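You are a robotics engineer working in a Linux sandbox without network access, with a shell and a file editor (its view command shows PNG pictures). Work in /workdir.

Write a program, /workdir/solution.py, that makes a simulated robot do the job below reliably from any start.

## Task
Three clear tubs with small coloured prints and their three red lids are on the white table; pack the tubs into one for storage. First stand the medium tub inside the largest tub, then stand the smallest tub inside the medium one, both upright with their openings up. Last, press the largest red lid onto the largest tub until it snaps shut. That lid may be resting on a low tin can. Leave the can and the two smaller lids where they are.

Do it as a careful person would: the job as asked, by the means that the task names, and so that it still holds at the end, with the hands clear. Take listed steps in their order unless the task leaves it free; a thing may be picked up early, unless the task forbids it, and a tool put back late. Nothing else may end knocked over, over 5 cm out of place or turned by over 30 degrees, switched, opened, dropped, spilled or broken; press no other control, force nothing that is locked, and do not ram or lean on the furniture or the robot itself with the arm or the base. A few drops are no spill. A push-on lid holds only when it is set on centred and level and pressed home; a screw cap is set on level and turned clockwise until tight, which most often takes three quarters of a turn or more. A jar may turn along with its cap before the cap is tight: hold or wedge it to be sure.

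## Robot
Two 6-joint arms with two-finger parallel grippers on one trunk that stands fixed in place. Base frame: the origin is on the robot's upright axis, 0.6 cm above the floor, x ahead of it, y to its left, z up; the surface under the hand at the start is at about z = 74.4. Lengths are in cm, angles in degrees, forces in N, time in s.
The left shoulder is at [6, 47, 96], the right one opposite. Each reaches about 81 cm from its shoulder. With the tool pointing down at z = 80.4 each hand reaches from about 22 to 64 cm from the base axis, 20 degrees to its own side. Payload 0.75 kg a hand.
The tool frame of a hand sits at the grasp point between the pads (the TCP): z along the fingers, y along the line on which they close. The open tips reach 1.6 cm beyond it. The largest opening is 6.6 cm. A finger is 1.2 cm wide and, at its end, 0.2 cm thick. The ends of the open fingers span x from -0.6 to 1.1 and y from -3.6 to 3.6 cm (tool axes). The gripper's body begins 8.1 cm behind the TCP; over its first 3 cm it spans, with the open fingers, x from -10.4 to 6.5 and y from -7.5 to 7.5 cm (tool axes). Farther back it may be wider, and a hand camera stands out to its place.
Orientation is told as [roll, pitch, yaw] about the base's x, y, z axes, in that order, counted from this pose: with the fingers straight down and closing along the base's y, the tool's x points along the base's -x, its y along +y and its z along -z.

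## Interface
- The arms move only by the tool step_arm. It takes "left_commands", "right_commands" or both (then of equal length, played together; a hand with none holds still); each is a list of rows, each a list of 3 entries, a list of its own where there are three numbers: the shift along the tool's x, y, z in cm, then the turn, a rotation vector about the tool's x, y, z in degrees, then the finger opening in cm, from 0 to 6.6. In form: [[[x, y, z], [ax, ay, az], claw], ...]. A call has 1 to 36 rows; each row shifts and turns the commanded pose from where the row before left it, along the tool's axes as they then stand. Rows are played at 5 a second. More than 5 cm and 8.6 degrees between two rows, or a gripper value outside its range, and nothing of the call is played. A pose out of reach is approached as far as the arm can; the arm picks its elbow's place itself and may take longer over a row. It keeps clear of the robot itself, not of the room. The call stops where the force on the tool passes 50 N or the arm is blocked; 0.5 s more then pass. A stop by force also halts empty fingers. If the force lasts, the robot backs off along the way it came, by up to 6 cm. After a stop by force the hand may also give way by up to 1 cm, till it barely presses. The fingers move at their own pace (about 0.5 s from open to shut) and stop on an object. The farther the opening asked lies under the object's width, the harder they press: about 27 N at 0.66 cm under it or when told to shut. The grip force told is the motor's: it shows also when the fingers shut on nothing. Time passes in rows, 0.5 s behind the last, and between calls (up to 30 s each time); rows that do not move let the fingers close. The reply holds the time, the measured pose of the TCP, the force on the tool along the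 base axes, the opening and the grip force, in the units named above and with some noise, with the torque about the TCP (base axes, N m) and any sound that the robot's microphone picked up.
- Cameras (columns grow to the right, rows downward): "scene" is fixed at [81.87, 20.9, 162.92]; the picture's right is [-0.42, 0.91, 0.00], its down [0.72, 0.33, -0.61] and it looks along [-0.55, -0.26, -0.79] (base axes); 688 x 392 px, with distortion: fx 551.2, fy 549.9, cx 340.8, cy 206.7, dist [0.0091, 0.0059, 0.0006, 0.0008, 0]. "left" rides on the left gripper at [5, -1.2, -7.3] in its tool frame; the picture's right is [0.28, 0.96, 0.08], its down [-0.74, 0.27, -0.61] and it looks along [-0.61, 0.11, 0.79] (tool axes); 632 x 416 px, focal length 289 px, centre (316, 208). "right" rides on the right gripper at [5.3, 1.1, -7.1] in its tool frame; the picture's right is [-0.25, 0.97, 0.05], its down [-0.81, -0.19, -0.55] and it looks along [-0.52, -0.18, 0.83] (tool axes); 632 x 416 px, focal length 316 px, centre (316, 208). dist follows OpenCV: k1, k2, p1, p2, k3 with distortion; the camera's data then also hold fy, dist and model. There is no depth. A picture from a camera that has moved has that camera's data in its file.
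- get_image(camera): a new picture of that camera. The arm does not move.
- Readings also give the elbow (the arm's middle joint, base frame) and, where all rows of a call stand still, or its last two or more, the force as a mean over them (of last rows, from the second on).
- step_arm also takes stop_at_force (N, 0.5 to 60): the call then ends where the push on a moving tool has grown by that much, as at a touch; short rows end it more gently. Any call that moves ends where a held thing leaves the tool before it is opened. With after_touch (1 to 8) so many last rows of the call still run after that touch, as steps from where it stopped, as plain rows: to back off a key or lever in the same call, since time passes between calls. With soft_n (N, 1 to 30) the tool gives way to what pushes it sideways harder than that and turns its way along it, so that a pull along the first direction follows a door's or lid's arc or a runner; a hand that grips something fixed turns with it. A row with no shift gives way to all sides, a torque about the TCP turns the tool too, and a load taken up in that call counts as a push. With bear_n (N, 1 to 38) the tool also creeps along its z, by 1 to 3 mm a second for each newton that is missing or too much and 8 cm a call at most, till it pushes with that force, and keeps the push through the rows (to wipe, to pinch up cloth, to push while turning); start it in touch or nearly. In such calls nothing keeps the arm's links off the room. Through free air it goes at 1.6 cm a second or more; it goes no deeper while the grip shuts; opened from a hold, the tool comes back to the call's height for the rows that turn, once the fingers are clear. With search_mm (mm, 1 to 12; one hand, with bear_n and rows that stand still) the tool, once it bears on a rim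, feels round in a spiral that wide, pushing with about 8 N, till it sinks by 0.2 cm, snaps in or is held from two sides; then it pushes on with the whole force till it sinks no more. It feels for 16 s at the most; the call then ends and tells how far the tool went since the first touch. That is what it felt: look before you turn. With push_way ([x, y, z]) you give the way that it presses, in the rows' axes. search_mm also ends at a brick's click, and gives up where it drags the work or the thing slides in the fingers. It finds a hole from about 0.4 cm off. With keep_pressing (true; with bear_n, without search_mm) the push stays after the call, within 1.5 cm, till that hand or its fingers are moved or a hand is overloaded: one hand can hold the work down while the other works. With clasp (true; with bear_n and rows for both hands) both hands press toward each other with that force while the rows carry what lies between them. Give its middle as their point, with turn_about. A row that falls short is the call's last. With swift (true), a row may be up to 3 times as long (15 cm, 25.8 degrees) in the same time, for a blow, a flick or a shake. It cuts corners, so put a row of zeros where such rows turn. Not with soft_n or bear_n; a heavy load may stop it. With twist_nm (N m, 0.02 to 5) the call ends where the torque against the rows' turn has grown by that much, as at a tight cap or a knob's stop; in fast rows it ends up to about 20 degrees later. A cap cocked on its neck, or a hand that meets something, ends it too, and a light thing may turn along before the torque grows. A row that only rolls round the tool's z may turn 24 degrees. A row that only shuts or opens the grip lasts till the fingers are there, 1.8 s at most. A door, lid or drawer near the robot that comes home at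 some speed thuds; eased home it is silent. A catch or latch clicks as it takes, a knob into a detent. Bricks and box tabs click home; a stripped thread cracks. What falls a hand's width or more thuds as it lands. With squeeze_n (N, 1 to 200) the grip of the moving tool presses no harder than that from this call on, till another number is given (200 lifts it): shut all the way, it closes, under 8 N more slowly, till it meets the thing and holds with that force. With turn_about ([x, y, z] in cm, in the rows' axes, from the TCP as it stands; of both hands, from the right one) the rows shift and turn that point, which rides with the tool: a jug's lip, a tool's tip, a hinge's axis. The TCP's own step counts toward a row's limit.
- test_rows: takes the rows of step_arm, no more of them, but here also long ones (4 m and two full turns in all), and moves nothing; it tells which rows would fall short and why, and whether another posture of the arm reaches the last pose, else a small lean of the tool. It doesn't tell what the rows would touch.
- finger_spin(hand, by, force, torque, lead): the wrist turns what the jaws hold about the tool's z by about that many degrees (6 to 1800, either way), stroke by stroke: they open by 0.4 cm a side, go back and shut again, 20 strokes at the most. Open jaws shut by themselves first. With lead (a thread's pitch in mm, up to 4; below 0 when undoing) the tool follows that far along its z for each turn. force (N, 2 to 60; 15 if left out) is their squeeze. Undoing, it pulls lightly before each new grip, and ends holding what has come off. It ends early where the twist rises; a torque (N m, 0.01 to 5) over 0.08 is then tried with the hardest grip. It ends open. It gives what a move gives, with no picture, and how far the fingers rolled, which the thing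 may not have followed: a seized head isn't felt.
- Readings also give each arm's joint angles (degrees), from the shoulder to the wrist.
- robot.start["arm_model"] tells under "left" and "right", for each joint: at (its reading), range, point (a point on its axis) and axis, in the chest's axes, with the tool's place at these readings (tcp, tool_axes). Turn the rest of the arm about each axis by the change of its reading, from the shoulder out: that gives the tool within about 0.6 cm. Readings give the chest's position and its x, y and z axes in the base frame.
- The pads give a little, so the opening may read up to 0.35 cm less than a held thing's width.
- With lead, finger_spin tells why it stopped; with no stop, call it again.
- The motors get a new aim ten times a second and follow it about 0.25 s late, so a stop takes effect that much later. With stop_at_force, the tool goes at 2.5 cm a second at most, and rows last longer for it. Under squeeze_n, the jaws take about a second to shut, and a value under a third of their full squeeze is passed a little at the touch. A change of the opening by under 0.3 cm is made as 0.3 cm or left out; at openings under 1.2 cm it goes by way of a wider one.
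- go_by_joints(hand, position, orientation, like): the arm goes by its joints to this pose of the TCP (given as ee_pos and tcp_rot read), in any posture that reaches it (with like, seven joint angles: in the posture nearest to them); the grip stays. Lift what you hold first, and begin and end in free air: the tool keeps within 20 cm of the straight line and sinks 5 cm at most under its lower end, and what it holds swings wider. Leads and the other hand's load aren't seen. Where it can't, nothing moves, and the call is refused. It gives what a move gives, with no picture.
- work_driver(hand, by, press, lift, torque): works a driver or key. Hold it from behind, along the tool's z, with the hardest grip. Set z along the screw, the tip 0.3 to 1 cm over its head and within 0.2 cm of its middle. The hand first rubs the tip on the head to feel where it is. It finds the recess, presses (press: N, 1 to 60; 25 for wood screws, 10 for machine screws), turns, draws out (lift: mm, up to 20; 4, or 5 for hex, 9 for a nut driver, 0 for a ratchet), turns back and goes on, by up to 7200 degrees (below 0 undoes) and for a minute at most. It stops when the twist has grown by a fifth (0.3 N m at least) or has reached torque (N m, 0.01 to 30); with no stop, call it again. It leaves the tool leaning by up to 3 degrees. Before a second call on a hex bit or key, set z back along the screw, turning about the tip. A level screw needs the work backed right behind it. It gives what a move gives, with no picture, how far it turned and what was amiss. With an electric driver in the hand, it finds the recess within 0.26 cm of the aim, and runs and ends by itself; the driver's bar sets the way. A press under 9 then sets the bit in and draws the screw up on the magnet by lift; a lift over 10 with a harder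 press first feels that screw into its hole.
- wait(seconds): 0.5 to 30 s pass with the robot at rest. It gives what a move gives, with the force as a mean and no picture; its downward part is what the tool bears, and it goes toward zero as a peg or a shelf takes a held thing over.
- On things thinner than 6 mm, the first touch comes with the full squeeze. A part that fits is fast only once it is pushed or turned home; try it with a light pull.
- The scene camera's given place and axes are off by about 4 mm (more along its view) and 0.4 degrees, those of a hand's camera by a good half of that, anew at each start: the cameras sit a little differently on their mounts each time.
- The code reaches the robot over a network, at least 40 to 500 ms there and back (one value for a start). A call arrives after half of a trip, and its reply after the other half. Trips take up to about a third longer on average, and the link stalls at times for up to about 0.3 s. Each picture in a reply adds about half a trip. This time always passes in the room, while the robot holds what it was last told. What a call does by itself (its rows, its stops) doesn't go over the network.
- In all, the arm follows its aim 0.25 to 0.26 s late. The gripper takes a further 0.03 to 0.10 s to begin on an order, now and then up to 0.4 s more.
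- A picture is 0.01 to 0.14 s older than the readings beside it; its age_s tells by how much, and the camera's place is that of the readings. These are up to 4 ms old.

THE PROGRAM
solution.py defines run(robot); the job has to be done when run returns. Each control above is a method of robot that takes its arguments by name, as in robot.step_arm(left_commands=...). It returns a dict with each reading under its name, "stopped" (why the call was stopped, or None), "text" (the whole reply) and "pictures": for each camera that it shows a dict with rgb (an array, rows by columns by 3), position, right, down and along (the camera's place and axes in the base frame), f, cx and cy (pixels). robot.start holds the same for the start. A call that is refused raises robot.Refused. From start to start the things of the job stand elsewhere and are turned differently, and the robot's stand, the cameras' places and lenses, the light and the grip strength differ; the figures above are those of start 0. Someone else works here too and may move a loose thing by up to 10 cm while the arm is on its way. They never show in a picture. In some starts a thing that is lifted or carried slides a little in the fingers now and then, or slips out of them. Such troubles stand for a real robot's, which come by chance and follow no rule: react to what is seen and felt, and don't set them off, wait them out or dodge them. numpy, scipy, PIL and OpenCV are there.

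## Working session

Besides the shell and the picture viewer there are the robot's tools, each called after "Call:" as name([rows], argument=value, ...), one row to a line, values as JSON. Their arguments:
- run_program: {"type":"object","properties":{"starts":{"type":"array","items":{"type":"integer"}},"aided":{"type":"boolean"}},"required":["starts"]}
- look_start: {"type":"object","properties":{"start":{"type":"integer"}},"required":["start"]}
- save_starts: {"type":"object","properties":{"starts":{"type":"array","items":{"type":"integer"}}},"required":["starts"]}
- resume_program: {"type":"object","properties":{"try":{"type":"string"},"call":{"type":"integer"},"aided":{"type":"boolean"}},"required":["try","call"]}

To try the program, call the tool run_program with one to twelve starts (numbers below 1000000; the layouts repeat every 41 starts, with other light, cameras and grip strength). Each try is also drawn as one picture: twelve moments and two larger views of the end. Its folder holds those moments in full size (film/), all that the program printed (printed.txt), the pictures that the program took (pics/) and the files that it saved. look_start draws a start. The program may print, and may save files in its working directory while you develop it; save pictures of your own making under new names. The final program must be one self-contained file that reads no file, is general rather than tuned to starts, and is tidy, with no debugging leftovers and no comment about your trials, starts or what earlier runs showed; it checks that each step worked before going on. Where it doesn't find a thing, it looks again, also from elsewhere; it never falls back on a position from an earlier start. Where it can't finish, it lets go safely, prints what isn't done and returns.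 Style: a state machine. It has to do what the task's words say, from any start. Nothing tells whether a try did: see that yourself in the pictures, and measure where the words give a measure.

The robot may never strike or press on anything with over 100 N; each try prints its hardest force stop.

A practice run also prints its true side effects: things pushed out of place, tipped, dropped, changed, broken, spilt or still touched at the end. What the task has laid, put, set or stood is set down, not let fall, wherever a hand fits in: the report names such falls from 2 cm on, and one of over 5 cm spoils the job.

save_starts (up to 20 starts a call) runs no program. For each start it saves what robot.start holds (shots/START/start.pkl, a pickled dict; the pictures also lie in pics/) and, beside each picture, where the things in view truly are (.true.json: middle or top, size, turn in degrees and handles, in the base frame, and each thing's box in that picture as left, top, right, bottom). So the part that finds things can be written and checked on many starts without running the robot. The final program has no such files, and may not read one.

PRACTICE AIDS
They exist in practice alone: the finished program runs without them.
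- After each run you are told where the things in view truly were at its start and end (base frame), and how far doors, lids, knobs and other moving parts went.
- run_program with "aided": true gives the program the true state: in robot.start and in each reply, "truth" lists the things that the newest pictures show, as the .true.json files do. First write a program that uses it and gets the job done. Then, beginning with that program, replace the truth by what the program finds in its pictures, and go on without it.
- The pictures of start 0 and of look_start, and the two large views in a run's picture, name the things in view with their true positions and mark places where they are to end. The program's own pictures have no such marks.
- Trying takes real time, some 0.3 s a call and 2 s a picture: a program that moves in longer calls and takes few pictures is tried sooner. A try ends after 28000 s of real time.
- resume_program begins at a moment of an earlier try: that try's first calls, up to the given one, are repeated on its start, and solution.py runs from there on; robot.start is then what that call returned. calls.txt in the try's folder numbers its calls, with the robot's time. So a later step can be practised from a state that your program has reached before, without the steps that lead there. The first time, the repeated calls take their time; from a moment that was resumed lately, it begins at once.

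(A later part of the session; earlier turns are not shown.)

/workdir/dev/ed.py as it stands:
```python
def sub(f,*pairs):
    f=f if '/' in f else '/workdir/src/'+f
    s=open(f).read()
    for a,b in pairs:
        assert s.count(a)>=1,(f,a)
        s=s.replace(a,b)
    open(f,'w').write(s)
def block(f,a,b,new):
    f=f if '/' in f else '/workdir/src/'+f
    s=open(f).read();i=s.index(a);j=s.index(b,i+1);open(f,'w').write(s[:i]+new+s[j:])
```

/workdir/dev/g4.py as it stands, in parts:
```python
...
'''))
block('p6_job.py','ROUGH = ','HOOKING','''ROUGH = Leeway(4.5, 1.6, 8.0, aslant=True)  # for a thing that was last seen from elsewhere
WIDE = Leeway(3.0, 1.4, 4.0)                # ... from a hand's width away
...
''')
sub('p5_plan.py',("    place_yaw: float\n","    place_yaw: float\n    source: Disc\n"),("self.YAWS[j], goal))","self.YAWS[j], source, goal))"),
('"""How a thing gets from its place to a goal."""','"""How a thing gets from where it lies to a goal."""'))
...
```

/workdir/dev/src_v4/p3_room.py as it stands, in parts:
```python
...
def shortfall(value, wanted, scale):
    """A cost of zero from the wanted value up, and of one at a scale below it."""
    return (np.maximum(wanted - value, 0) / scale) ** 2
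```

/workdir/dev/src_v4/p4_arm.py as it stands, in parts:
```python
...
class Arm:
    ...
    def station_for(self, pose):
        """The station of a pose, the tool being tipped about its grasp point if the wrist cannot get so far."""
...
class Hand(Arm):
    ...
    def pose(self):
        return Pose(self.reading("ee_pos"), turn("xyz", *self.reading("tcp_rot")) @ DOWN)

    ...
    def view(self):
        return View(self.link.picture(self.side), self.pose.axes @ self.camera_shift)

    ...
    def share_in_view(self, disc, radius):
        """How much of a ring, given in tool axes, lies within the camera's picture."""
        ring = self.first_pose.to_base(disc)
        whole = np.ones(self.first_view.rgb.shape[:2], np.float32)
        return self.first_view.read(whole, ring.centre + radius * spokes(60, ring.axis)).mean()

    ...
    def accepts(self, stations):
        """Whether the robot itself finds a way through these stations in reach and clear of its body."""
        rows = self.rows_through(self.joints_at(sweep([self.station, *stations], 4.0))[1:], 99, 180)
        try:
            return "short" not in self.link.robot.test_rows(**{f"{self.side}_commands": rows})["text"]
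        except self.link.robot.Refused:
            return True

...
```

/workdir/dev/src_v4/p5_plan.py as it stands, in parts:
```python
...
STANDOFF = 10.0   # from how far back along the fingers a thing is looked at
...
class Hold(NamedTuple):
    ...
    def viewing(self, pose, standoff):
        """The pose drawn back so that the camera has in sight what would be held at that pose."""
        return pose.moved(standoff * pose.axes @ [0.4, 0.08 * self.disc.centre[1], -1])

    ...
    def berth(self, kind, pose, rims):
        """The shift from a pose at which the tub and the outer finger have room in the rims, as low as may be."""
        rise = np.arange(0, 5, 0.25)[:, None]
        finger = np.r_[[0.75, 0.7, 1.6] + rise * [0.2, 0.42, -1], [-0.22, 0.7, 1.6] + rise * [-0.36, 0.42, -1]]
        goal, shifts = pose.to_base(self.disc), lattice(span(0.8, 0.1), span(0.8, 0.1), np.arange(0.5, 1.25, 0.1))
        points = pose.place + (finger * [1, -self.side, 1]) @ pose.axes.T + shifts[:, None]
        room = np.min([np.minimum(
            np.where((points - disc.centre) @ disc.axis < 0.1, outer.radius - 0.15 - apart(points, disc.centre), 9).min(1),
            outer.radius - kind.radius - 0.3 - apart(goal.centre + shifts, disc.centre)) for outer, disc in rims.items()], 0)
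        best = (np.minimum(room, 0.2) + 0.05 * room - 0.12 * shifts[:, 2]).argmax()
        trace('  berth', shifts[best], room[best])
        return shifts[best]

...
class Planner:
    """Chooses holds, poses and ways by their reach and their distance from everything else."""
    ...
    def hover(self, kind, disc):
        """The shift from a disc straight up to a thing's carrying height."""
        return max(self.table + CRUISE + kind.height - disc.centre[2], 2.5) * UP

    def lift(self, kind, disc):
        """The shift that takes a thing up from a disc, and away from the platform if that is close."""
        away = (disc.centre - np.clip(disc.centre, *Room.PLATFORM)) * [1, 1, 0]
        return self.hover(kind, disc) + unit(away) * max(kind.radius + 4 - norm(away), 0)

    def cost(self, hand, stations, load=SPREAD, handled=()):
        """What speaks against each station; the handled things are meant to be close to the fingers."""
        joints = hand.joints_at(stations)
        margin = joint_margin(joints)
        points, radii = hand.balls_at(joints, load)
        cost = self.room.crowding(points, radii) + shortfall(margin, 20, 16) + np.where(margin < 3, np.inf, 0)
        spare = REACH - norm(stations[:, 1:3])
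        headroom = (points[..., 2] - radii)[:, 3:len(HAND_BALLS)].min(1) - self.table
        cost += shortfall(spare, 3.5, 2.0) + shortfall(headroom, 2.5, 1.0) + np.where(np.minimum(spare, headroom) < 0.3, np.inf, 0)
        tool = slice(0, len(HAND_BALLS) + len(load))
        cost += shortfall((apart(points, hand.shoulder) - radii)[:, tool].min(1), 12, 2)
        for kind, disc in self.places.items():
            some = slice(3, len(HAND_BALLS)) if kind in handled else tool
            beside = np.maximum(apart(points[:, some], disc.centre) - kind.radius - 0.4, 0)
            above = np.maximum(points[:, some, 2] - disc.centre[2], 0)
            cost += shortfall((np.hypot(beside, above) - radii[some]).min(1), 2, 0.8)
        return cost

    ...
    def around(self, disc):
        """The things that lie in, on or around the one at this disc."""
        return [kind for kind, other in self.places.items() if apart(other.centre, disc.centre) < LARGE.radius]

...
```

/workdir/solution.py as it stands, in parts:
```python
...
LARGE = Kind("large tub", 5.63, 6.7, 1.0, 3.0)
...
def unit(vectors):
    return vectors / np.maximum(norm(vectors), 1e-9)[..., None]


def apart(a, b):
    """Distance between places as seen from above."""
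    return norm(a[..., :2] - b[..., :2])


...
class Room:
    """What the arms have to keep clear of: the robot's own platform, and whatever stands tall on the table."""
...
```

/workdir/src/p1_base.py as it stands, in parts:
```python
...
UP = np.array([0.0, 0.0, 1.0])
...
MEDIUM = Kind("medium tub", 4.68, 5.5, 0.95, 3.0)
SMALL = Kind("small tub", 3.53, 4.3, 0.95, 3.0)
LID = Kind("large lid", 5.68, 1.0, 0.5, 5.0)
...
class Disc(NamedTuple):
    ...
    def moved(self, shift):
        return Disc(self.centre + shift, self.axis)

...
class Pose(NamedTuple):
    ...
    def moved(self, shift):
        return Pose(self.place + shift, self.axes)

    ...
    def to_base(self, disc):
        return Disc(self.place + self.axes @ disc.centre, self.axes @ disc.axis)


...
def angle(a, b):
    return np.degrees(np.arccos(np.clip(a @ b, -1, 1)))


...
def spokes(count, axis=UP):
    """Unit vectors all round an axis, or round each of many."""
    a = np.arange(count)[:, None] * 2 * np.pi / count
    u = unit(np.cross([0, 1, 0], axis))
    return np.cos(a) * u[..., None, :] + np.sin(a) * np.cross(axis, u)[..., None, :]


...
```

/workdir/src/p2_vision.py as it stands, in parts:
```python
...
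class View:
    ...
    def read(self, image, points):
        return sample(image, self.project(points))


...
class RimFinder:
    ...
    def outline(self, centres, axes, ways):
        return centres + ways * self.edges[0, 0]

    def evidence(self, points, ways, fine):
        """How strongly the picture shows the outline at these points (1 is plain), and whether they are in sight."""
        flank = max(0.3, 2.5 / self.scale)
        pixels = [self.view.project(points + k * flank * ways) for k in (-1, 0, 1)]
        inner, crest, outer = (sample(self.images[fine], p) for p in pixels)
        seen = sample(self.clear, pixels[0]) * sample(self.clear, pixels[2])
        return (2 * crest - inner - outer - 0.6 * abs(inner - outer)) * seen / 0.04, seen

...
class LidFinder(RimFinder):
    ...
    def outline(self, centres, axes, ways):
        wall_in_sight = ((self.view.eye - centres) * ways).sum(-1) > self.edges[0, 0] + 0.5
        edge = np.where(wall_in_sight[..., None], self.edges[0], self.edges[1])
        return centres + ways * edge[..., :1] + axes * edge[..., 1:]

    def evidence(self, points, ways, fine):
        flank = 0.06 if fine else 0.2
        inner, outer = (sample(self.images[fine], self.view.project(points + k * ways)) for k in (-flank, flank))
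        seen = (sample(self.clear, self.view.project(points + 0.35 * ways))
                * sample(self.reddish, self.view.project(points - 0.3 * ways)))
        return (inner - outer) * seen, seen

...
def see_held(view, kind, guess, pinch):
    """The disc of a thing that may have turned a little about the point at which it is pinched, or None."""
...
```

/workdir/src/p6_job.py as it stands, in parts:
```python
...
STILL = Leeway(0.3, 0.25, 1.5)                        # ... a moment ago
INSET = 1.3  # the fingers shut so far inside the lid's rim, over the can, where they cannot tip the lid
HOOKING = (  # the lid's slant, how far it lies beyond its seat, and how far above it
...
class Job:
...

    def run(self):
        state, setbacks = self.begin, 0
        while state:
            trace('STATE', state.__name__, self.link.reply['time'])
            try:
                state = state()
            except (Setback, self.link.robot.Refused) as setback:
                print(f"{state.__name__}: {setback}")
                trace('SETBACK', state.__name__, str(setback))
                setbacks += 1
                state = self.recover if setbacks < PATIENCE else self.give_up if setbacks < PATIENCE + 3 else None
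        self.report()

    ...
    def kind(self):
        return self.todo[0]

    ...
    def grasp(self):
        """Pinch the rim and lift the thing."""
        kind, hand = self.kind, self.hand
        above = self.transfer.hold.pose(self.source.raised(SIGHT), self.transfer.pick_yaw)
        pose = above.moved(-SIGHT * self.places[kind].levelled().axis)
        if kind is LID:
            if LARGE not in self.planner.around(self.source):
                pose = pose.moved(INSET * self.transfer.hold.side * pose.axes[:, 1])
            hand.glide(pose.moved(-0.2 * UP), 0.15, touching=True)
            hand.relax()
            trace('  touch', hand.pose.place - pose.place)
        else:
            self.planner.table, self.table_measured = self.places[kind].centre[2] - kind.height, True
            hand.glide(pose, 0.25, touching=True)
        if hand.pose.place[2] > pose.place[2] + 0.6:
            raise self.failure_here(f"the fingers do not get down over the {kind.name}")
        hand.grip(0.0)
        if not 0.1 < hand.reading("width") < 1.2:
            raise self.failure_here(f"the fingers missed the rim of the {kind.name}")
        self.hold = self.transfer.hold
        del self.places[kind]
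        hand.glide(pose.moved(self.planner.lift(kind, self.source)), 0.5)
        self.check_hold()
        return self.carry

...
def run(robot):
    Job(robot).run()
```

Call:
run_program(starts=[142,143,144,145,146,147,148,149,150,151,152,153], aided=true)

```text
start 142: the program ran to its end; ended at 258 s after 145 calls; force stops 0; side effects: none; picture: runs/041_start142/film.png
truly, at the start (base frame, cm): medium printed tub middle [50.5, -16.0, 78.4], turned -81.0 degrees; tub large top [56.5, 2.1, 75.9], turned -155.0 degrees; small printed tub middle [40.1, -14.7, 77.8], turned -82.0 degrees; tub medium top [50.5, -16.0, 75.9], turned -81.0 degrees; large printed tub middle [56.5, 2.1, 79.0], turned -155.0 degrees; large lid middle [58.3, 16.8, 79.5], turned -90.0 degrees; can of tuna middle [58.3, 16.8, 77.5], turned -90.0 degrees
truly, at the end (base frame, cm): medium printed tub middle [56.7, 2.1, 78.7], turned -146.0 degrees; small printed tub middle [56.7, 2.5, 78.4], turned 179.0 degrees; large printed tub middle [56.5, 2.1, 79.0], turned -155.0 degrees; kitchen scale tare button middle [33.0, 59.4, 77.5], slid to -0.0 (shut 0.0, open 0.2); kitchen scale middle [40.9, 65.9, 76.5], turned -84.0 degrees
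truly, parts that move: kitchen scale tare button slides from 0 (shut) to 2 (open) mm: -0 at the start, -0 to -0 on the way, -0 at the end
approach: the large lid lies otherwise than planned for
Done: the tubs are nested and the lid is snapped on.

start 143: the program ran to its end; ended at 250 s after 128 calls; force stops 0; side effects: none; picture: runs/041_start143/film.png
truly, at the start (base frame, cm): medium printed tub middle [42.2, -31.0, 78.0], turned -82.0 degrees; tub large top [48.3, -6.1, 75.5], turned -87.0 degrees; small printed tub middle [26.1, -14.9, 77.4], turned -149.0 degrees; tub medium top [42.2, -31.0, 75.5], turned -82.0 degrees; large printed tub middle [48.3, -6.1, 78.6], turned -87.0 degrees; large lid middle [44.1, 23.8, 79.2], turned -67.0 degrees; can of tuna middle [44.1, 23.8, 77.1], turned -67.0 degrees; kitchen roll middle [69.3, -7.1, 86.7], turned -173.0 degrees; small lid middle [60.7, -22.7, 75.7], turned -93.0 degrees
truly, at the end (base frame, cm): medium printed tub middle [48.5, -6.3, 78.3], turned -61.0 degrees; tub large top [48.1, -6.0, 75.5], turned -88.0 degrees; small printed tub middle [48.8, -7.0, 78.0], turned -5.0 degrees; tub medium top [48.5, -6.3, 75.8], turned -61.0 degrees; large printed tub middle [48.1, -6.0, 78.6], turned -88.0 degrees; porridge oats box middle [51.9, -56.5, 86.1], turned -24.0 degrees; kitchen scale tare button middle [26.6, 60.9, 77.1], slid to -0.0 (shut 0.0, open 0.2); kitchen scale middle [35.4, 66.1, 76.1], turned -92.0 degrees; can of tuna middle [44.3, 23.6, 77.1], turned -67.0 degrees
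truly, parts that move: kitchen scale tare button slides from 0 (shut) to 2 (open) mm: -0 at the start, -0 to -0 on the way, -0 at the end
Done: the tubs are nested and the lid is snapped on.

start 144: the program ran to its end; ended at 394 s after 267 calls; force stops 0; side effects: none; picture: runs/041_start144/film.png
truly, at the start (base frame, cm): medium printed tub middle [43.4, -23.5, 77.6], turned 126.0 degrees; tub large top [46.0, 5.2, 75.1], turned -52.0 degrees; small printed tub middle [30.8, -9.8, 77.0], turned -82.0 degrees; tub medium top [43.4, -23.5, 75.1], turned 126.0 degrees; large printed tub middle [46.0, 5.2, 78.2], turned -52.0 degrees; large lid middle [49.0, 29.1, 78.7], turned -140.0 degrees; small lid middle [60.8, -0.4, 75.3], turned -38.0 degrees
truly, at the end (base frame, cm): medium printed tub middle [45.0, 6.6, 77.9], turned -150.0 degrees; small printed tub middle [45.3, 6.4, 77.6], turned -75.0 degrees; large printed tub middle [45.2, 6.8, 78.2], turned -51.0 degrees; porridge oats box middle [53.0, -54.9, 86.4], turned -14.0 degrees; can of tuna middle [49.0, 29.1, 76.7], turned -141.0 degrees; kitchen roll middle [64.6, -35.9, 86.3], turned 161.0 degrees
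grasp: the right arm stopped in row 6 (right hand): the held thing left the tool; the commanded pose is now the measured one
approach: the medium tub is not seen where it was
grasp: the right arm stopped in row 5 (right hand): the held thing left the tool; the commanded pose is now the measured one
lay_lid: the left arm stopped in row 4 (left hand): the held thing left the tool; the commanded pose is now the measured one
approach: the large lid lies otherwise than planned for
carry: the large tub has moved
Done: the tubs are nested and the lid is snapped on.

start 145: the program ran to its end; ended at 235 s after 145 calls; force stops 0; side effects: none; picture: runs/041_start145/film.png
truly, at the start (base frame, cm): medium printed tub middle [45.9, -22.0, 77.9], turned 146.0 degrees; tub large top [49.3, -2.1, 75.4], turned 121.0 degrees; small printed tub middle [26.7, 7.3, 77.3], turned 114.0 degrees; tub medium top [45.9, -22.0, 75.4], turned 146.0 degrees; large printed tub middle [49.3, -2.1, 78.5], turned 121.0 degrees; large lid middle [43.9, 26.5, 79.1], turned -130.0 degrees; small lid middle [64.9, 2.0, 75.6], turned -122.0 degrees; medium lid middle [66.1, -17.0, 75.6], turned -99.0 degrees
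truly, at the end (base frame, cm): medium printed tub middle [49.9, -2.0, 78.2], turned -137.0 degrees; small printed tub middle [50.3, -2.4, 77.9], turned 44.0 degrees; large printed tub middle [49.4, -1.9, 78.5], turned 120.0 degrees; can of tuna middle [43.9, 26.5, 77.0], turned -130.0 degrees
approach: the medium tub is not seen where it was
Done: the tubs are nested and the lid is snapped on.

start 146: the program ran to its end; ended at 191 s after 128 calls; force stops 0; side effects: none; picture: runs/041_start146/film.png
truly, at the start (base frame, cm): medium printed tub middle [45.7, -23.2, 77.3], turned -8.0 degrees; tub large top [50.0, -2.6, 74.8], turned 97.0 degrees; small printed tub middle [28.1, -4.0, 76.7], turned -91.0 degrees; tub medium top [45.7, -23.2, 74.8], turned -8.0 degrees; large printed tub middle [50.0, -2.6, 77.9], turned 97.0 degrees; large lid middle [56.2, 16.1, 78.5], turned -84.0 degrees; can of tuna middle [56.2, 16.1, 76.4], turned -84.0 degrees; small lid middle [60.5, -10.3, 75.0], turned -96.0 degrees; medium lid middle [60.8, -28.8, 75.0], turned -95.0 degrees
truly, at the end (base frame, cm): large printed tub middle [50.0, -2.9, 77.9], turned 97.0 degrees; kitchen scale tare button middle [38.0, 48.8, 76.4], slid to -0.0 (shut 0.0, open 0.2); porridge oats box middle [54.4, -60.8, 86.0], turned -62.0 degrees; kitchen scale middle [40.1, 58.8, 75.4], turned -44.0 degrees
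truly, parts that move: kitchen scale tare button slides from 0 (shut) to 2 (open) mm: -0 at the start, -0 to -0 on the way, -0 at the end
Done: the tubs are nested and the lid is snapped on.

start 147: the program ran to its end; ended at 204 s after 130 calls; force stops 1, the hardest at 50 N; side effects: none; picture: runs/041_start147/film.png
truly, at the start (base frame, cm): medium printed tub middle [53.7, -21.6, 77.4], turned -26.0 degrees; tub large top [46.7, 5.2, 74.9], turned 94.0 degrees; small printed tub middle [24.2, -9.6, 76.8], turned -58.0 degrees; tub medium top [53.7, -21.6, 74.9], turned -26.0 degrees; large printed tub middle [46.7, 5.2, 78.0], turned 94.0 degrees; porridge oats box middle [44.9, -51.4, 84.8], turned -64.0 degrees; large lid middle [43.5, 22.5, 78.6], turned -33.0 degrees; microwave door middle [58.1, -102.2, 105.7], turned to 0.0 degrees (shut 0.0, open 100.0); washing-up liquid pump middle [61.2, -47.2, 92.5], slid to -0.0 (shut 0.0, open 1.3); washing-up liquid middle [60.2, -47.9, 81.9], turned 126.0 degrees
truly, at the end (base frame, cm): medium printed tub middle [46.7, 5.6, 77.7], turned 36.0 degrees; small printed tub middle [46.4, 5.5, 77.4], turned -18.0 degrees; large printed tub middle [47.0, 5.3, 78.0], turned 94.0 degrees; porridge oats box middle [44.9, -51.4, 84.8], turned -64.0 degrees; washing-up liquid pump middle [61.2, -47.2, 92.5], slid to -0.0 (shut 0.0, open 1.3); washing-up liquid middle [60.2, -47.9, 81.9], turned 126.0 degrees; can of tuna middle [43.5, 22.5, 76.5], turned -33.0 degrees
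truly, parts that move: microwave door turns from 0 (shut) to 100 (open) degrees: 0 at the start, 0 to 0 on the way, 0 at the end; washing-up liquid pump slides from 0 (shut) to 13 (open) mm: -0 at the start, -0 to -0 on the way, -0 at the end
Done: the tubs are nested and the lid is snapped on.

start 148: the program ran to its end; ended at 180 s after 127 calls; force stops 0; side effects: none; picture: runs/041_start148/film.png
truly, at the start (base frame, cm): medium printed tub middle [60.5, -3.3, 77.7], turned 28.0 degrees; tub large top [59.0, 20.7, 75.2], turned 164.0 degrees; small printed tub middle [37.2, -5.6, 77.1], turned -132.0 degrees; tub medium top [60.5, -3.3, 75.2], turned 28.0 degrees; large printed tub middle [59.0, 20.7, 78.3], turned 164.0 degrees; large lid middle [44.8, 31.0, 78.9], turned -91.0 degrees; can of tuna middle [44.8, 31.0, 76.8], turned -91.0 degrees; kitchen roll middle [69.1, -28.8, 86.4], turned 1.0 degrees
truly, at the end (base frame, cm): medium printed tub middle [59.1, 21.0, 78.0], turned 75.0 degrees; tub large top [58.7, 21.3, 75.2], turned 165.0 degrees; small printed tub middle [59.4, 21.3, 77.7], turned -75.0 degrees; tub medium top [59.1, 21.0, 75.5], turned 75.0 degrees; large printed tub middle [58.7, 21.3, 78.3], turned 165.0 degrees; can of tuna middle [44.8, 31.0, 76.8], turned -91.0 degrees; kitchen scale middle [24.9, 71.4, 75.8], turned -86.0 degrees
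Done: the tubs are nested and the lid is snapped on.

start 149: the program ran to its end; ended at 269 s after 189 calls; force stops 0; side effects: none; picture: runs/041_start149/film.png
truly, at the start (base frame, cm): medium printed tub middle [55.1, -12.1, 77.4], turned -84.0 degrees; tub large top [42.4, 12.5, 74.9], turned -59.0 degrees; small printed tub middle [38.5, -13.6, 76.8], turned 96.0 degrees; tub medium top [55.1, -12.1, 74.9], turned -84.0 degrees; large printed tub middle [42.4, 12.5, 78.0], turned -59.0 degrees; large lid middle [42.5, 33.2, 78.6], turned -110.0 degrees; can of tuna middle [42.5, 33.2, 76.5], turned -110.0 degrees; small lid middle [66.4, 1.1, 75.1], turned -72.0 degrees; medium lid middle [70.5, -15.9, 75.1], turned -131.0 degrees
truly, at the end (base frame, cm): medium printed tub middle [42.3, 12.8, 77.7], turned -94.0 degrees; small printed tub middle [42.7, 12.3, 77.4], turned 75.0 degrees; large printed tub middle [41.8, 12.8, 78.0], turned -60.0 degrees; can of tuna middle [42.6, 33.3, 76.5], turned -109.0 degrees; porridge oats box middle [60.4, -44.4, 86.3], turned -84.0 degrees; kitchen scale middle [28.5, 73.4, 75.5], turned -83.0 degrees
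grasp: the right arm stopped in row 6 (right hand): the held thing left the tool; the commanded pose is now the measured one
carry: the left arm stopped in row 6 (left hand): the held thing left the tool; the commanded pose is now the measured one
approach: the large lid lies otherwise than planned for
Done: the tubs are nested and the lid is snapped on.

start 150: the program ran to its end; ended at 195 s after 126 calls; force stops 0; side effects: none; picture: runs/041_start150/film.png
truly, at the start (base frame, cm): medium printed tub middle [43.8, -9.0, 77.8], turned -146.0 degrees; tub large top [45.1, 10.4, 75.3], turned -63.0 degrees; small printed tub middle [24.1, 3.0, 77.2], turned -14.0 degrees; tub medium top [43.8, -9.0, 75.3], turned -146.0 degrees; large printed tub middle [45.1, 10.4, 78.4], turned -63.0 degrees; large lid middle [42.6, 29.1, 79.0], turned -69.0 degrees; washing-up liquid pump middle [62.0, 34.6, 92.9], slid to -0.0 (shut 0.0, open 1.3); medium lid middle [59.9, -16.5, 75.5], turned -127.0 degrees; small lid middle [60.9, 0.9, 75.5], turned -118.0 degrees; washing-up liquid middle [61.9, 33.4, 82.3], turned 179.0 degrees; funnel middle [64.2, -31.8, 81.2], turned -72.0 degrees; kitchen roll middle [71.8, 21.2, 86.5], turned -68.0 degrees; kitchen scale tare button middle [26.6, 56.3, 76.9], slid to -0.0 (shut 0.0, open 0.2)
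truly, at the end (base frame, cm): medium printed tub middle [45.2, 10.0, 78.1], turned -90.0 degrees; large printed tub middle [45.0, 10.2, 78.4], turned -64.0 degrees; kitchen scale tare button middle [26.6, 56.3, 76.9], slid to -0.0 (shut 0.0, open 0.2); porridge oats box middle [58.4, -53.5, 86.0], turned -44.0 degrees; kitchen scale middle [29.8, 66.0, 75.9], turned -51.0 degrees; can of tuna middle [42.6, 29.1, 76.9], turned -69.0 degrees
truly, parts that move: washing-up liquid pump slides from 0 (shut) to 13 (open) mm: -0 at the start, -0 to -0 on the way, -0 at the end; kitchen scale tare button slides from 0 (shut) to 2 (open) mm: -0 at the start, -0 to -0 on the way, -0 at the end
Done: the tubs are nested and the lid is snapped on.

start 151: the program ran to its end; ended at 208 s after 127 calls; force stops 0; side effects: none; picture: runs/041_start151/film.png
truly, at the start (base frame, cm): medium printed tub middle [42.3, -25.7, 77.9], turned 106.0 degrees; tub large top [46.1, 5.1, 75.4], turned 71.0 degrees; small printed tub middle [26.4, -4.8, 77.3], turned -73.0 degrees; tub medium top [42.3, -25.7, 75.4], turned 106.0 degrees; large printed tub middle [46.1, 5.1, 78.5], turned 71.0 degrees; large lid middle [46.2, 24.5, 79.1], turned -126.0 degrees; can of tuna middle [46.2, 24.5, 77.0], turned -126.0 degrees; washing-up liquid pump middle [69.6, 15.9, 93.0], slid to -0.0 (shut 0.0, open 1.3); washing-up liquid middle [69.2, 17.0, 82.5], turned 17.0 degrees
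truly, at the end (base frame, cm): medium printed tub middle [45.4, 4.7, 78.2], turned 73.0 degrees; tub large top [45.9, 4.7, 75.4], turned 74.0 degrees; small printed tub middle [45.0, 4.6, 77.9], turned 3.0 degrees; tub medium top [45.4, 4.7, 75.7], turned 73.0 degrees; large printed tub middle [45.9, 4.7, 78.5], turned 74.0 degrees; porridge oats box middle [51.3, -51.1, 86.1], turned 4.0 degrees; kitchen scale tare button middle [21.9, 59.2, 77.0], slid to -0.0 (shut 0.0, open 0.2); kitchen scale middle [30.3, 64.9, 76.0], turned -89.0 degrees; can of tuna middle [46.2, 24.5, 77.0], turned -126.0 degrees
truly, parts that move: washing-up liquid pump slides from 0 (shut) to 13 (open) mm: -0 at the start, -0 to -0 on the way, -0 at the end; kitchen scale tare button slides from 0 (shut) to 2 (open) mm: -0 at the start, -0 to -0 on the way, -0 at the end
Done: the tubs are nested and the lid is snapped on.

start 152: the program ran to its end; ended at 233 s after 148 calls; force stops 0; side effects: none; picture: runs/041_start152/film.png
truly, at the start (base frame, cm): medium printed tub middle [60.2, -7.4, 78.5], turned 102.0 degrees; tub large top [60.8, 17.8, 76.0], turned 176.0 degrees; small printed tub middle [34.4, -11.7, 77.9], turned -118.0 degrees; tub medium top [60.2, -7.4, 76.0], turned 102.0 degrees; large printed tub middle [60.8, 17.8, 79.1], turned 176.0 degrees; large lid middle [40.5, 20.7, 79.7], turned -116.0 degrees; can of tuna middle [40.5, 20.7, 77.6], turned -116.0 degrees; porridge oats box middle [49.4, -52.1, 87.1], turned -8.0 degrees; washing-up liquid pump middle [65.8, 43.5, 93.6], slid to -0.0 (shut 0.0, open 1.3); microwave door middle [57.3, -103.1, 106.8], turned to 0.0 degrees (shut 0.0, open 100.0); washing-up liquid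 middle [66.9, 43.1, 83.1], turned -110.0 degrees
truly, at the end (base frame, cm): medium printed tub middle [60.6, 17.9, 78.8], turned 103.0 degrees; small printed tub middle [61.0, 18.5, 78.5], turned -82.0 degrees; tub medium top [60.6, 17.9, 76.3], turned 103.0 degrees; large printed tub middle [60.3, 17.5, 79.1], turned 178.0 degrees; porridge oats box middle [49.4, -52.1, 87.1], turned -8.0 degrees; washing-up liquid pump middle [65.8, 43.5, 93.6], slid to -0.0 (shut 0.0, open 1.3); kitchen scale middle [29.6, 70.5, 76.6], turned -88.0 degrees; can of tuna middle [40.5, 20.7, 77.6], turned -116.0 degrees
truly, parts that move: washing-up liquid pump slides from 0 (shut) to 13 (open) mm: -0 at the start, -0 to -0 on the way, -0 at the end; microwave door turns from 0 (shut) to 100 (open) degrees: 0 at the start, 0 to 0 on the way, 0 at the end
Done: the tubs are nested and the lid is snapped on.

start 153: the program ran to its end; ended at 188 s after 126 calls; force stops 0; side effects: none; picture: runs/041_start153/film.png
truly, at the start (base frame, cm): medium printed tub middle [52.3, -36.0, 77.4], turned -2.0 degrees; tub large top [43.6, -5.7, 74.9], turned -96.0 degrees; small printed tub middle [26.7, -16.1, 76.8], turned 127.0 degrees; tub medium top [52.3, -36.0, 74.9], turned -2.0 degrees; large printed tub middle [43.6, -5.7, 78.0], turned -96.0 degrees; large lid middle [55.6, 23.6, 78.6], turned -106.0 degrees; can of tuna middle [55.6, 23.6, 76.5], turned -106.0 degrees; small lid middle [64.1, -17.7, 75.1], turned -119.0 degrees; medium lid middle [65.3, -34.8, 75.1], turned -124.0 degrees; porridge oats box middle [52.6, -55.8, 85.6], turned -81.0 degrees
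truly, at the end (base frame, cm): medium printed tub middle [43.6, -6.2, 77.7], turned 36.0 degrees; tub large top [43.3, -5.8, 74.9], turned -97.0 degrees; small printed tub middle [43.4, -5.8, 77.4], turned 51.0 degrees; tub medium top [43.6, -6.2, 75.2], turned 36.0 degrees; large printed tub middle [43.3, -5.8, 78.0], turned -97.0 degrees; porridge oats box middle [52.6, -55.8, 85.6], turned -81.0 degrees
truly, parts that move: kitchen scale tare button slides from 0 (shut) to 2 (open) mm: -0 at the start, -0 to -0 on the way, -0 at the end
Done: the tubs are nested and the lid is snapped on.
```

```bash
cd /workdir; cp -r src dev/src_v5; for d in runs/041_*; do echo -n "${d#runs/041_} presses $(grep -c AFTER $d/trace.txt) "; grep AFTER $d/trace.txt | tail -1; done; grep -n "TEXT.*stopped" -B7 -A3 runs/041_start147/trace.txt | cut -c1-230 | head -16
```

```text
start142 presses 1   AFTER | true [56.5, 2.1] 82.6 tilt 0 | true [56.5, 2.1] 82.3 tilt 0 1
start143 presses 1   AFTER | true [48.1, -6.0] 82.3 tilt 0 | true [48.1, -6.0] 81.9 tilt 0 1
start144 presses 1   AFTER | true [45.2, 6.8] 81.9 tilt 0 | true [45.2, 6.8] 81.5 tilt 0 1
start145 presses 1   AFTER | true [49.4, -1.9] 82.2 tilt 0 | true [49.4, -1.9] 81.8 tilt 0 1
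start146 presses 1   AFTER | true [50.0, -2.9] 81.6 tilt 0 | true [50.0, -2.9] 81.2 tilt 0 1
start147 presses 1   AFTER | true [47.0, 5.3] 81.7 tilt 0 | true [47.0, 5.3] 81.3 tilt 0 1
start148 presses 1   AFTER | true [58.7, 21.3] 82.0 tilt 0 | true [58.7, 21.3] 81.6 tilt 0 1
start149 presses 1   AFTER | true [41.8, 12.8] 81.7 tilt 0 | true [41.8, 12.8] 81.3 tilt 0 1
start150 presses 1   AFTER | true [45.0, 10.2] 82.1 tilt 0 | true [45.0, 10.2] 81.7 tilt 0 1
start151 presses 1   AFTER | true [45.9, 4.7] 82.2 tilt 0 | true [45.9, 4.7] 81.8 tilt 0 1
start152 presses 1   AFTER | true [60.3, 17.5] 82.8 tilt 0 | true [60.3, 17.5] 82.4 tilt 0 1
start153 presses 1   AFTER | true [43.3, -5.8] 81.7 tilt 0 | true [43.3, -5.8] 81.3 tilt 0 1
360-  saw large lid [47.14  5.39 82.24] [ 1.74 -3.28] | true [47.0, 5.2] 82.2 tilt 2
361-  move left [47.54  4.89 85.28] err [ 0.05 -0.02 -0.15] lag [-0.16 -0.48 -0.68 -0.06  0.08 -0.01] way [-1.  1. -1. -1.  1.  0.] F [-7.9  7.3  1.4] w 1.79 j4 51
362-  move left [47.4   4.96 83.44] err [-0.03 -0.07  0.  ] lag [ 0.09 -0.29 -0.05  0.01 -0.3   0.13] way [ 0.  1.  1. -0. -1.  0.] F [ 7.3 -6.5  6.7] w 0.0 j4 54
363-  press 6 [ 0.03 -0.02 -0.02] [-2.1  1.9 15.1] False
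364-  press 10 [ 0.04 -0.04 -0.12] [ 7.3 -6.8 19.5] False
365-  press 14 [ 0.06 -0.04 -0.14] [ 14.6 -14.7  26.5] False
366-  press 18 [ 0.03  0.01 -0.17] [ 1.2 -0.9 26.9] False
367:  TEXT heard: snap / stops so far: 1, the hardest at 50 N / stopped in row 2 (left hand): the force on the tool passed its limit at 50 N (the readings are from after the stop); the commanded pose is now the measured one
368-  TEXT stops so far: 1, the hardest at 50 N
369-  TEXT stops so far: 1, the hardest at 50 N
370-  move left [47.39  4.98 85.4 ] err [-0.01  0.02 -0.04] lag [-0.03 -2.85 -1.02  0.07  0.2   0.  ] way [-0. -1. -1.  0.  1.  0.] F [ 0.5 -0.2 -8.6] w 0.0 j4 52
```

```bash
cd /workdir; n=$(grep -n "STATE lay_lid" runs/041_start144/trace.txt | head -1 | cut -d: -f1); tail -n +$n runs/041_start144/trace.txt | grep "STATE\|SETBACK\|HOOK\|SHIFT\|saw large\|held \|option" | grep -v "STATE recover\|STATE plan" | cut -c1-190 | head -52
```

```text
STATE lay_lid 246.2
  TEXT stopped in row 4 (left hand): the held thing left the tool; the commanded pose is now the measured one
SETBACK lay_lid the left arm stopped in row 4 (left hand): the held thing left the tool; the commanded pose is now the measured one
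STATE survey 253.4
  option right 1.84 -37 [ 0.1  -5.68  1.2 ] [ 57.34  50.    -0.21  -0.    37.   102.66] [45.98  5.24 82.5 ]
STATE scout 259.8
  saw large tub [45.56  5.77 82.23] [-3.27  0.2 ] | true [46.0, 5.0] 81.5 tilt 0
  saw large tub [45.08  5.66 81.98] [-3.6  0.5] | true [46.0, 5.0] 81.5 tilt 0
  saw large tub [44.92  5.73 82.01] [-2.52  0.83] | true [46.0, 5.0] 81.5 tilt 0
  saw large tub [45.43  5.94 82.23] [-1.97 -0.23] | true [46.0, 5.0] 81.5 tilt 0
STATE approach 274.0
  saw large lid [45.83 -5.95 76.34] [-1.21  0.07] | true [45.8, -6.9] 75.8 tilt 0
SETBACK approach the large lid lies otherwise than planned for
  option right 2.11 -37 [ 0.1  -5.68  1.2 ] [ 57.74  47.43  -2.88   0.    37.   102.26] [45.26  5.94 82.91]
STATE scout 276.6
  saw large tub [45.57  5.77 82.27] [-2.56  0.15] | true [46.0, 5.0] 81.5 tilt 0
  saw large tub [45.1   5.65 82.02] [-3.59  0.47] | true [46.0, 5.0] 81.5 tilt 0
  saw large tub [44.94  5.75 82.  ] [-2.55  0.86] | true [46.0, 5.0] 81.5 tilt 0
  saw large tub [45.39  5.93 82.23] [-2.07 -0.11] | true [46.0, 5.0] 81.5 tilt 0
STATE approach 286.3
  saw large lid [45.57 -5.78 76.27] [-1.4  -0.13] | true [45.8, -6.9] 75.8 tilt 0
  saw large lid [45.18 -5.72 76.12] [-0.96  0.02] | true [45.8, -6.9] 75.8 tilt 0
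  saw large lid [44.91 -5.63 76.06] [-0.04  0.6 ] | true [45.8, -6.9] 75.8 tilt 0
STATE grasp 293.3
  held (([-0.18,  0.08,  0.02]), ([ 0.31, -0.63,  0.24])) | true [46.0, -5.6] 85.4 tilt 1
STATE carry 301.3
  held (([ 0.01,  0.12, -0.41]), ([-0.03,  4.05,  0.16])) | true [41.2, 12.7] 85.6 tilt 4
  saw large tub [45.14  7.79 82.19] [-2.12 -0.07] | true [45.8, 6.8] 81.5 tilt 0
  SHIFT 1.88
SETBACK carry the large tub has moved
  held (([ 0.36,  0.21, -0.59]), ([0.58, 7.49, 1.07])) | true [45.9, -6.8] 85.9 tilt 4
  option left 2.6 18 [0.59 5.68 1.12] [-55.97  57.6    0.23   0.   -18.   -24.03] [44.97  7.79 82.89]
STATE scout 327.4
  saw large tub [45.36  6.93 81.77] [1.53 1.32] | true [45.8, 6.8] 81.5 tilt 0
  saw large tub [45.62  6.88 81.63] [0.83 0.74] | true [45.8, 6.8] 81.5 tilt 0
  saw large tub [45.7   6.96 81.58] [0.39 0.91] | true [45.8, 6.8] 81.5 tilt 0
  saw large tub [45.62  7.05 82.  ] [2.11 1.08] | true [45.8, 6.8] 81.5 tilt 0
STATE approach 337.5
  saw large lid [45.58 -6.69 76.09] [1.95 0.37] | true [45.9, -6.8] 75.8 tilt 0
  saw large lid [45.78 -6.67 76.03] [2.23 0.27] | true [45.9, -6.8] 75.8 tilt 0
  saw large lid [45.89 -6.68 75.95] [2.5  0.29] | true [45.9, -6.8] 75.8 tilt 0
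STATE grasp 344.6
  held (([-0.22, -0.05,  0.11]), ([ 0.56,  0.34, -0.18])) | true [47.1, -6.7] 85.8 tilt 2
STATE carry 353.1
  held (([-0.19, -0.04,  0.12]), ([ 0.16,  0.43, -0.05])) | true [52.5, 13.7] 84.6 tilt 1
  saw large tub [45.68  7.21 82.11] [3.06 0.84] | true [45.8, 6.8] 81.5 tilt 0
  SHIFT 0.17
STATE lay_lid 357.3
  held (([-0.21, -0.02,  0.1 ]), ([ 0.38,  0.41, -0.12])) | true [47.1, 7.2] 84.9 tilt 7
  HOOK 9.0 0.75 [ 0.04 -0.07  0.15] [ 0.95  0.3  -0.  ] | true [46.4, 7.0] 83.8 tilt 7 | true [45.8, 6.8] 81.5 tilt 0
  HOOK 9.0 0.65 [ 0.11 -0.02  0.23] [ 0.95  0.3  -0.  ] | true [46.4, 7.1] 83.1 tilt 7 | true [45.8, 6.8] 81.5 tilt 0
  HOOK 9.0 -0.05 [-0.02 -0.02 -0.12] [ 0.95  0.3  -0.  ] | true [45.6, 6.8] 82.7 tilt 5 | true [45.4, 6.8] 81.5 tilt 0
```

```bash
cd /workdir/dev; python3 - <<'EOF'
from ed import *
block('p5_plan.py','    def lift(self, kind, disc):','    def cost(self, hand','''    def lift(self, kind, disc):
        """The shift that takes a thing up from a disc, and away from the platform or a neighbour that is close."""
        others = [(np.clip(disc.centre, *Room.PLATFORM), 0)] + [
            (place.centre, other.radius) for other, place in self.places.items() if other not in (kind, *self.around(disc))]
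        return self.hover(kind, disc) + sum(
            unit((disc.centre - centre) * [1, 1, 0]) * np.clip(kind.radius + radius + 4 - apart(disc.centre, centre), 0, 4)
            for centre, radius in others)

''')
sub('p6_job.py',('''            if LARGE not in self.planner.around(self.source):
                pose''','''            if self.source.centre[2] > self.planner.table + 2.5 and LARGE not in self.planner.around(self.source):
                pose'''),("INSET = 1.3  # the fingers shut so far inside the lid's rim, over the can, where they cannot tip the lid","INSET = 1.3  # the fingers shut so far inside the rim of a lid on the can, where they cannot tip it"))
EOF
cd ..; cat dev/final.py; python3 dev/final.py; wc -l solution.py; grep -n "trace\|TRUE\|open(\|pickle" solution.py; python3 -m pyflakes solution.py 2>&1 | head; awk 'length>125' solution.py | wc -l; grep -n "#" solution.py | grep -v "# ---" | cut -c1-170 | head -60
```

```text
import glob,re,ast
s=''.join(open(f).read() for f in sorted(glob.glob('/workdir/src/p*.py')))
s=''.join(l for l in s.splitlines(True) if not l.lstrip().startswith('trace('))
assert 'trace' not in s and 'TRUE' not in s
ast.parse(s);open('/workdir/solution.py','w').write(s);print(len(s.splitlines()),'lines; longest',max(map(len,s.splitlines())))
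1501 lines; longest 131
1501 solution.py
python3.13: No module named pyflakes
5
15:# Things and geometry
19:TABLE = 75.0  # rough height at which searches begin; the hand cameras measure every working height
20:TALL = 25.0   # how high a bystander on the table is taken to be at the most
26:    radius: float   # of the rim's middle line
27:    height: float   # of the rim above the thing's foot
28:    bite: float     # how far below the rim the fingertips grip
29:    opening: float  # of the fingers while they come down
37:FLOOR = 0.3                                            # thickness of a tub's bottom
38:LID_OUTLINE = ((6.05, -1.0), (6.0, -0.15), (5.85, 0))  # radius and height of the lid's edges
39:LID_RESTING = 0.8                                      # top of a loose, seated lid above the tub's rim
126:# Vision
219:    aslant: bool = False  # whether a lid may also be leaning on something
220:    least: float = 0.5    # share of the outline that has to be borne out
225:    LEAST_ARC = 120  # that should be in sight
229:        self.scale = view.focal[0] / norm(guess.centre - view.eye)  # pixels per cm
311:        red = ~grow(~grow(red, 13), 13)  # closed over glints
488:# The room
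586:# The arms
590:DOWN = np.diag([-1.0, 1.0, -1.0])  # tool axes at zero roll, pitch and yaw
592:JOINT_RANGE = np.array([[-170, -70, -10, -110, 16, -169], [170, 67, 165, 110, 122, 169]])  # a little inside the stops
593:REACH = 60.2  # of the wrist from the shoulder, with the elbow still slightly bent
594:COMPLIANCE = np.array([0.33, 0.33, 0.2, 0.45, 0.45, 0.45])  # degrees per N m
596:HAND_BALLS = np.array([  # x, y, z in tool axes, and radius
681:        self.snapped = False  # whether a snap has been heard
701:        self.vertical = UP  # as it seems to the camera: the hand's true axes are some degrees off their readings
703:        self.sag = np.array([0, -1.6, -0.48, 0, 0, 0])                  # the part of each joint's lag that is steady
704:        self.friction = np.array([0.15, 1.34, 0.42, 0.14, 0.18, 0.15])  # and the part that goes with its way
706:        self.anchored = False  # whether the command is known exactly
854:# Planning
857:CRUISE = 9.5      # height above the table at which a carried thing's foot clears the tubs
858:SIGHT = 2.5       # from how far above its working pose the hand takes the deciding look
859:SLANT = 9.0       # of the lid while its far edge is hooked over the rim
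860:STANDOFF = 10.0   # from how far back along the fingers a thing is looked at
861:SPREAD = np.array([[0.3, 2, 0.3, 1.3], [0.3, -2, 0.3, 1.3], [0.3, 2.5, -3, 2.3], [0.3, -2.5, -3, 2.3]])  # open fingers
1075:# The job
1078:PARKED = np.array([0.0, 24, 32, 0, 0, 0])  # station: drawn in, and higher than anything on the table
1079:NESTED = {MEDIUM: FLOOR + MEDIUM.height - LARGE.height,  # where each rim ends, counted from the large tub's
1082:ROUGH = Leeway(4.5, 1.6, 8.0, aslant=True)            # for a thing that was last seen from elsewhere
1083:WIDE = Leeway(3.0, 1.4, 4.0)                          # ... from a hand's width away
1084:NEAR = Leeway(1.8, 0.9, 4.0, aslant=True, least=0.4)  # ... from a little farther off
1085:CLOSE = Leeway(1.0, 0.4, 2.0, least=0.35)             # ... from almost here
1086:STILL = Leeway(0.3, 0.25, 1.5)                        # ... a moment ago
1087:INSET = 1.3  # the fingers shut so far inside the rim of a lid on the can, where they cannot tip it
1088:HOOKING = (  # the lid's slant, how far it lies beyond its seat, and how far above it
1090:PRESSES = (Hand.push_home, Hand.seek, Hand.push_home)  # tried in turn before the lid is laid anew
1091:PATIENCE = 30  # setbacks after which the job is given up
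1107:        self.places = {}  # kind: where it was last seen lying
1108:        self.nested = {}  # kind: how far off centre it stands in the large tub
1112:        self.hand = self.hands[0]          # the one at work
1113:        self.mishap = self.hand.pose.place  # where that hand was when something last went wrong
1115:        self.mouth = None                  # the large tub's rim as seen from right above
1116:        self.beside = self.glimpse = None  # a pose that shows this rim past the load, and the rim as seen from there
1118:        self.presses = []  # the ways of pressing that are still to be tried on the laid lid
1141:    # -- moving and looking --
1269:    # -- states --
```

```bash
cd /workdir; cat runs/0{28,29,32,37,38,41}_*/printed.txt | grep "left the tool" | cut -d: -f1 | sort | uniq -c; ls -d runs/0{28,29,32,37,38,41}_* | wc -l; grep -l "^nest:.*left the tool" runs/*/printed.txt; cat runs/*/trace.txt | grep "TEXT.*snap" | sed 's/[0-9.-]\+/N/g' | cut -c1-260 | sort | uniq -c | sort -rn | head -12; cat runs/0{28,29,32,37,38,41}_*/printed.txt | grep -v "left the tool\|^Done" | sed 's/[0-9]\+/N/g' | cut -c1-110| sort | uniq -c | sort -rn | head -30
```

```text
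      6 carry
     16 grasp
      3 lay_lid
72
runs/023_start4/printed.txt
     75   TEXT heard: snap
     14   TEXT heard: snap / stops so far: N, the hardest at N N
      1   TEXT the left tool went since the first touch: [N, N, N] / heard: snap / stopped in row N (left hand): it sank and bears again, or is held from two sides; the commanded pose is now the measured one
      1   TEXT heard: snap / stops so far: N, the hardest at N N / stopped in row N (left hand): the force on the tool passed its limit at N N (the readings are from after the stop); the commanded pose is now the measured one
     20 approach: the large lid lies otherwise than planned for
     17 press: the lid does not snap
     13 plan: no hand can bring the large lid to the large tub
     13 approach: the medium tub is not seen where it was
     10 approach: the small tub is not seen where it was
      3 search: the large lid is nowhere to be seen
      3 scout: the large tub is not seen where it was
      3 grasp: the fingers missed the rim of the large lid
      3 grasp: the fingers do not get down over the large lid
      3 Not done: the large lid is not snapped on
      2 carry: the large tub has moved
      2 approach: the small tub lies otherwise than planned for
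      1 scout: the large tub stands elsewhere than planned for
      1 press: the lid does not lie flat on the tub
```

```bash
cd /workdir; awk 'length>120 {print FILENAME":"FNR": "$0}' src/p*.py | grep -v "trace(" | cut -c1-170
```

```text
src/p2_vision.py:130:         return np.tanh(self.evidence(self.outline(centres[:, None], axes[:, None], ways), ways, 0)[0]).clip(-0.2, 1).mean(1)
src/p2_vision.py:173:             stray = np.hypot((disc.centre - pivot) @ disc.axis / leeway.depth, angle(disc.axis, self.guess.axis) / leeway.tilt)
src/p2_vision.py:212:         return score - 1.5 * self.view.read(self.clear, disc.centre + 0.85 * LID.radius * spokes(48, disc.axis)).mean(), disc
src/p4_arm.py:51:         upper, fore = (rise + side * np.degrees(np.arccos(np.clip((a * a + reach ** 2 - b * b) / (2 * a * reach), -1, 1)))
src/p5_plan.py:72:             np.where((points - disc.centre) @ disc.axis < 0.1, outer.radius - 0.15 - apart(points, disc.centre), 9).min(1),
src/p5_plan.py:73:             outer.radius - kind.radius - 0.3 - apart(goal.centre + shifts, disc.centre)) for outer, disc in rims.items()], 0)
src/p5_plan.py:120:             (place.centre, other.radius) for other, place in self.places.items() if other not in (kind, *self.around(disc))]
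src/p5_plan.py:122:             unit((disc.centre - centre) * [1, 1, 0]) * np.clip(kind.radius + radius + 4 - apart(disc.centre, centre), 0, 4)
src/p5_plan.py:133:         cost += shortfall(spare, 3.5, 2.0) + shortfall(headroom, 2.5, 1.0) + np.where(np.minimum(spare, headroom) < 0.3, np.inf, 0)
src/p5_plan.py:170:                 blindness = shortfall(hand.share_in_view(hold.disc, kind.radius + 0.3), 0.85, 0.2 if kind is LID else 0.4)
src/p5_plan.py:191:                 options += [o._replace(cost=o.cost + onward.cost + 3) for o in self.transfers(kind, source, spot, False)]
src/p5_plan.py:201:                 cost = self.pose_cost(hand, [pose, hold.viewing(pose, STANDOFF)], SPREAD, self.around(disc)) + (lean / 24) ** 2
src/p6_job.py:139:         disc = see_held(view or self.hand.view(), self.kind, pose.to_base(planned.disc), pose.place + pose.axes @ planned.pinch)
src/p6_job.py:258:             if hold.hand.accepts([hold.hand.station_for(pose) for pose in (hold.viewing(pick, STANDOFF), pick.moved(-0.5 * UP))]):
```

```bash
cd /workdir/dev; python3 - <<'EOF'
from ed import *
sub('p2_vision.py',
('''        return np.tanh(self.evidence(self.outline(centres[:, None], axes[:, None], ways), ways, 0)[0]).clip(-0.2, 1).mean(1)
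''','''        strength, _ = self.evidence(self.outline(centres[:, None], axes[:, None], ways), ways, 0)
        return np.tanh(strength).clip(-0.2, 1).mean(1)
'''),
('''leeway.depth, angle(disc.axis, self.guess.axis) / leeway.tilt)''','''leeway.depth,
                             angle(disc.axis, self.guess.axis) / leeway.tilt)'''),
('''        return score - 1.5 * self.view.read(self.clear, disc.centre + 0.85 * LID.radius * spokes(48, disc.axis)).mean(), disc
''','''        face = disc.centre + 0.85 * LID.radius * spokes(48, disc.axis)
        return score - 1.5 * self.view.read(self.clear, face).mean(), disc
'''))
sub('p4_arm.py',
('''        upper, fore = (rise + side * np.degrees(np.arccos(np.clip((a * a + reach ** 2 - b * b) / (2 * a * reach), -1, 1)))
                       for side''','''        upper, fore = (
            rise + side * np.degrees(np.arccos(np.clip((a * a + reach ** 2 - b * b) / (2 * a * reach), -1, 1)))
            for side'''))
block('p5_plan.py','        room = np.min([np.minimum(','        best = (np.minimum(room','''        room = np.full(len(shifts), np.inf)
        for outer, disc in rims.items():
            sunk = (points - disc.centre) @ disc.axis < 0.1
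            for_finger = np.where(sunk, outer.radius - 0.15 - apart(points, disc.centre), np.inf).min(1)
            for_tub = outer.radius - kind.radius - 0.3 - apart(goal.centre + shifts, disc.centre)
            room = np.min([room, for_finger, for_tub], 0)
''')
block('p5_plan.py','        others = [(np.clip(disc.centre','    def cost(self, hand','''        def away_from(centre, radius):
            lack = np.clip(kind.radius + radius + 4 - apart(disc.centre, centre), 0, 4)
            return lack * unit((disc.centre - centre) * [1, 1, 0])

        neighbours = self.places.keys() - {kind, *self.around(disc)}
        return (self.hover(kind, disc) + away_from(np.clip(disc.centre, *Room.PLATFORM), 0)
                + sum(away_from(self.places[other].centre, other.radius) for other in neighbours))

''')
sub('p5_plan.py',
(''' + shortfall(headroom, 2.5, 1.0) + np.where(np.minimum''',''' + shortfall(headroom, 2.5, 1.0)
        cost += np.where(np.minimum'''),
('''                blindness = shortfall(hand.share_in_view(hold.disc, kind.radius + 0.3), 0.85,''','''                in_view = hand.share_in_view(hold.disc, kind.radius + 0.3)
                blindness = shortfall(in_view, 0.85,'''),
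('''onward.cost + 3) for o in''','''onward.cost + 3)
                            for o in'''),
('''SPREAD, self.around(disc)) + (lean / 24) ** 2
                options.append((cost.min(), hold''','''SPREAD, self.around(disc))
                options.append((cost.min() + (lean / 24) ** 2, hold'''))
sub('p6_job.py',
('''        disc = see_held(view or self.hand.view(), self.kind, pose.to_base(planned.disc), pose.place + pose.axes @ planned.pinch)
''','''        pinch = pose.place + pose.axes @ planned.pinch
        disc = see_held(view or self.hand.view(), self.kind, pose.to_base(planned.disc), pinch)
'''),
('''            if hold.hand.accepts([hold.hand.station_for(pose) for pose in (hold.viewing(pick, STANDOFF), pick.moved(-0.5 * UP))]):
''','''            poses = hold.viewing(pick, STANDOFF), pick.moved(-0.5 * UP)
            if hold.hand.accepts([hold.hand.station_for(pose) for pose in poses]):
'''),
('''self.link.robot.Refused) as setback:''','''self.link.robot.Refused, ValueError) as setback:  # the last: a fit without a solution'''))
block('p6_job.py','        self.places = {}  # kind','    def run(self):','''        self.places = {}  # kind: where it was last seen lying
        self.nested = {}  # kind: how far off centre it stands in the large tub
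        self.planner = Planner(self.hands, self.room, self.places)
        self.todo = [MEDIUM, SMALL, LID]
        self.leads, self.doubts = [], []    # where things may be, and where they were looked for in vain
        self.hand = self.hands[0]           # the one at work
        self.mishap = self.hand.pose.place  # where that hand was when something last went wrong
        self.transfer = None                # the plan for the next thing
        self.source = self.hold = None      # where that thing was picked up, and how it is held
        self.mouth = None                   # the large tub's rim as seen from right above
        self.beside = self.glimpse = None   # a pose that shows this rim past the load, and the rim as seen from there
        self.presses = []                   # the ways of pressing that are still to be tried on the laid lid
        self.table_measured = False
        self.may_be_inside = False          # whether a tub that is lost from sight may be in the large one

''')
EOF
cd ..; python3 dev/final.py; python3 -c "import solution"; cp -r src dev/src_v6
```

```text
1517 lines; longest 120
```

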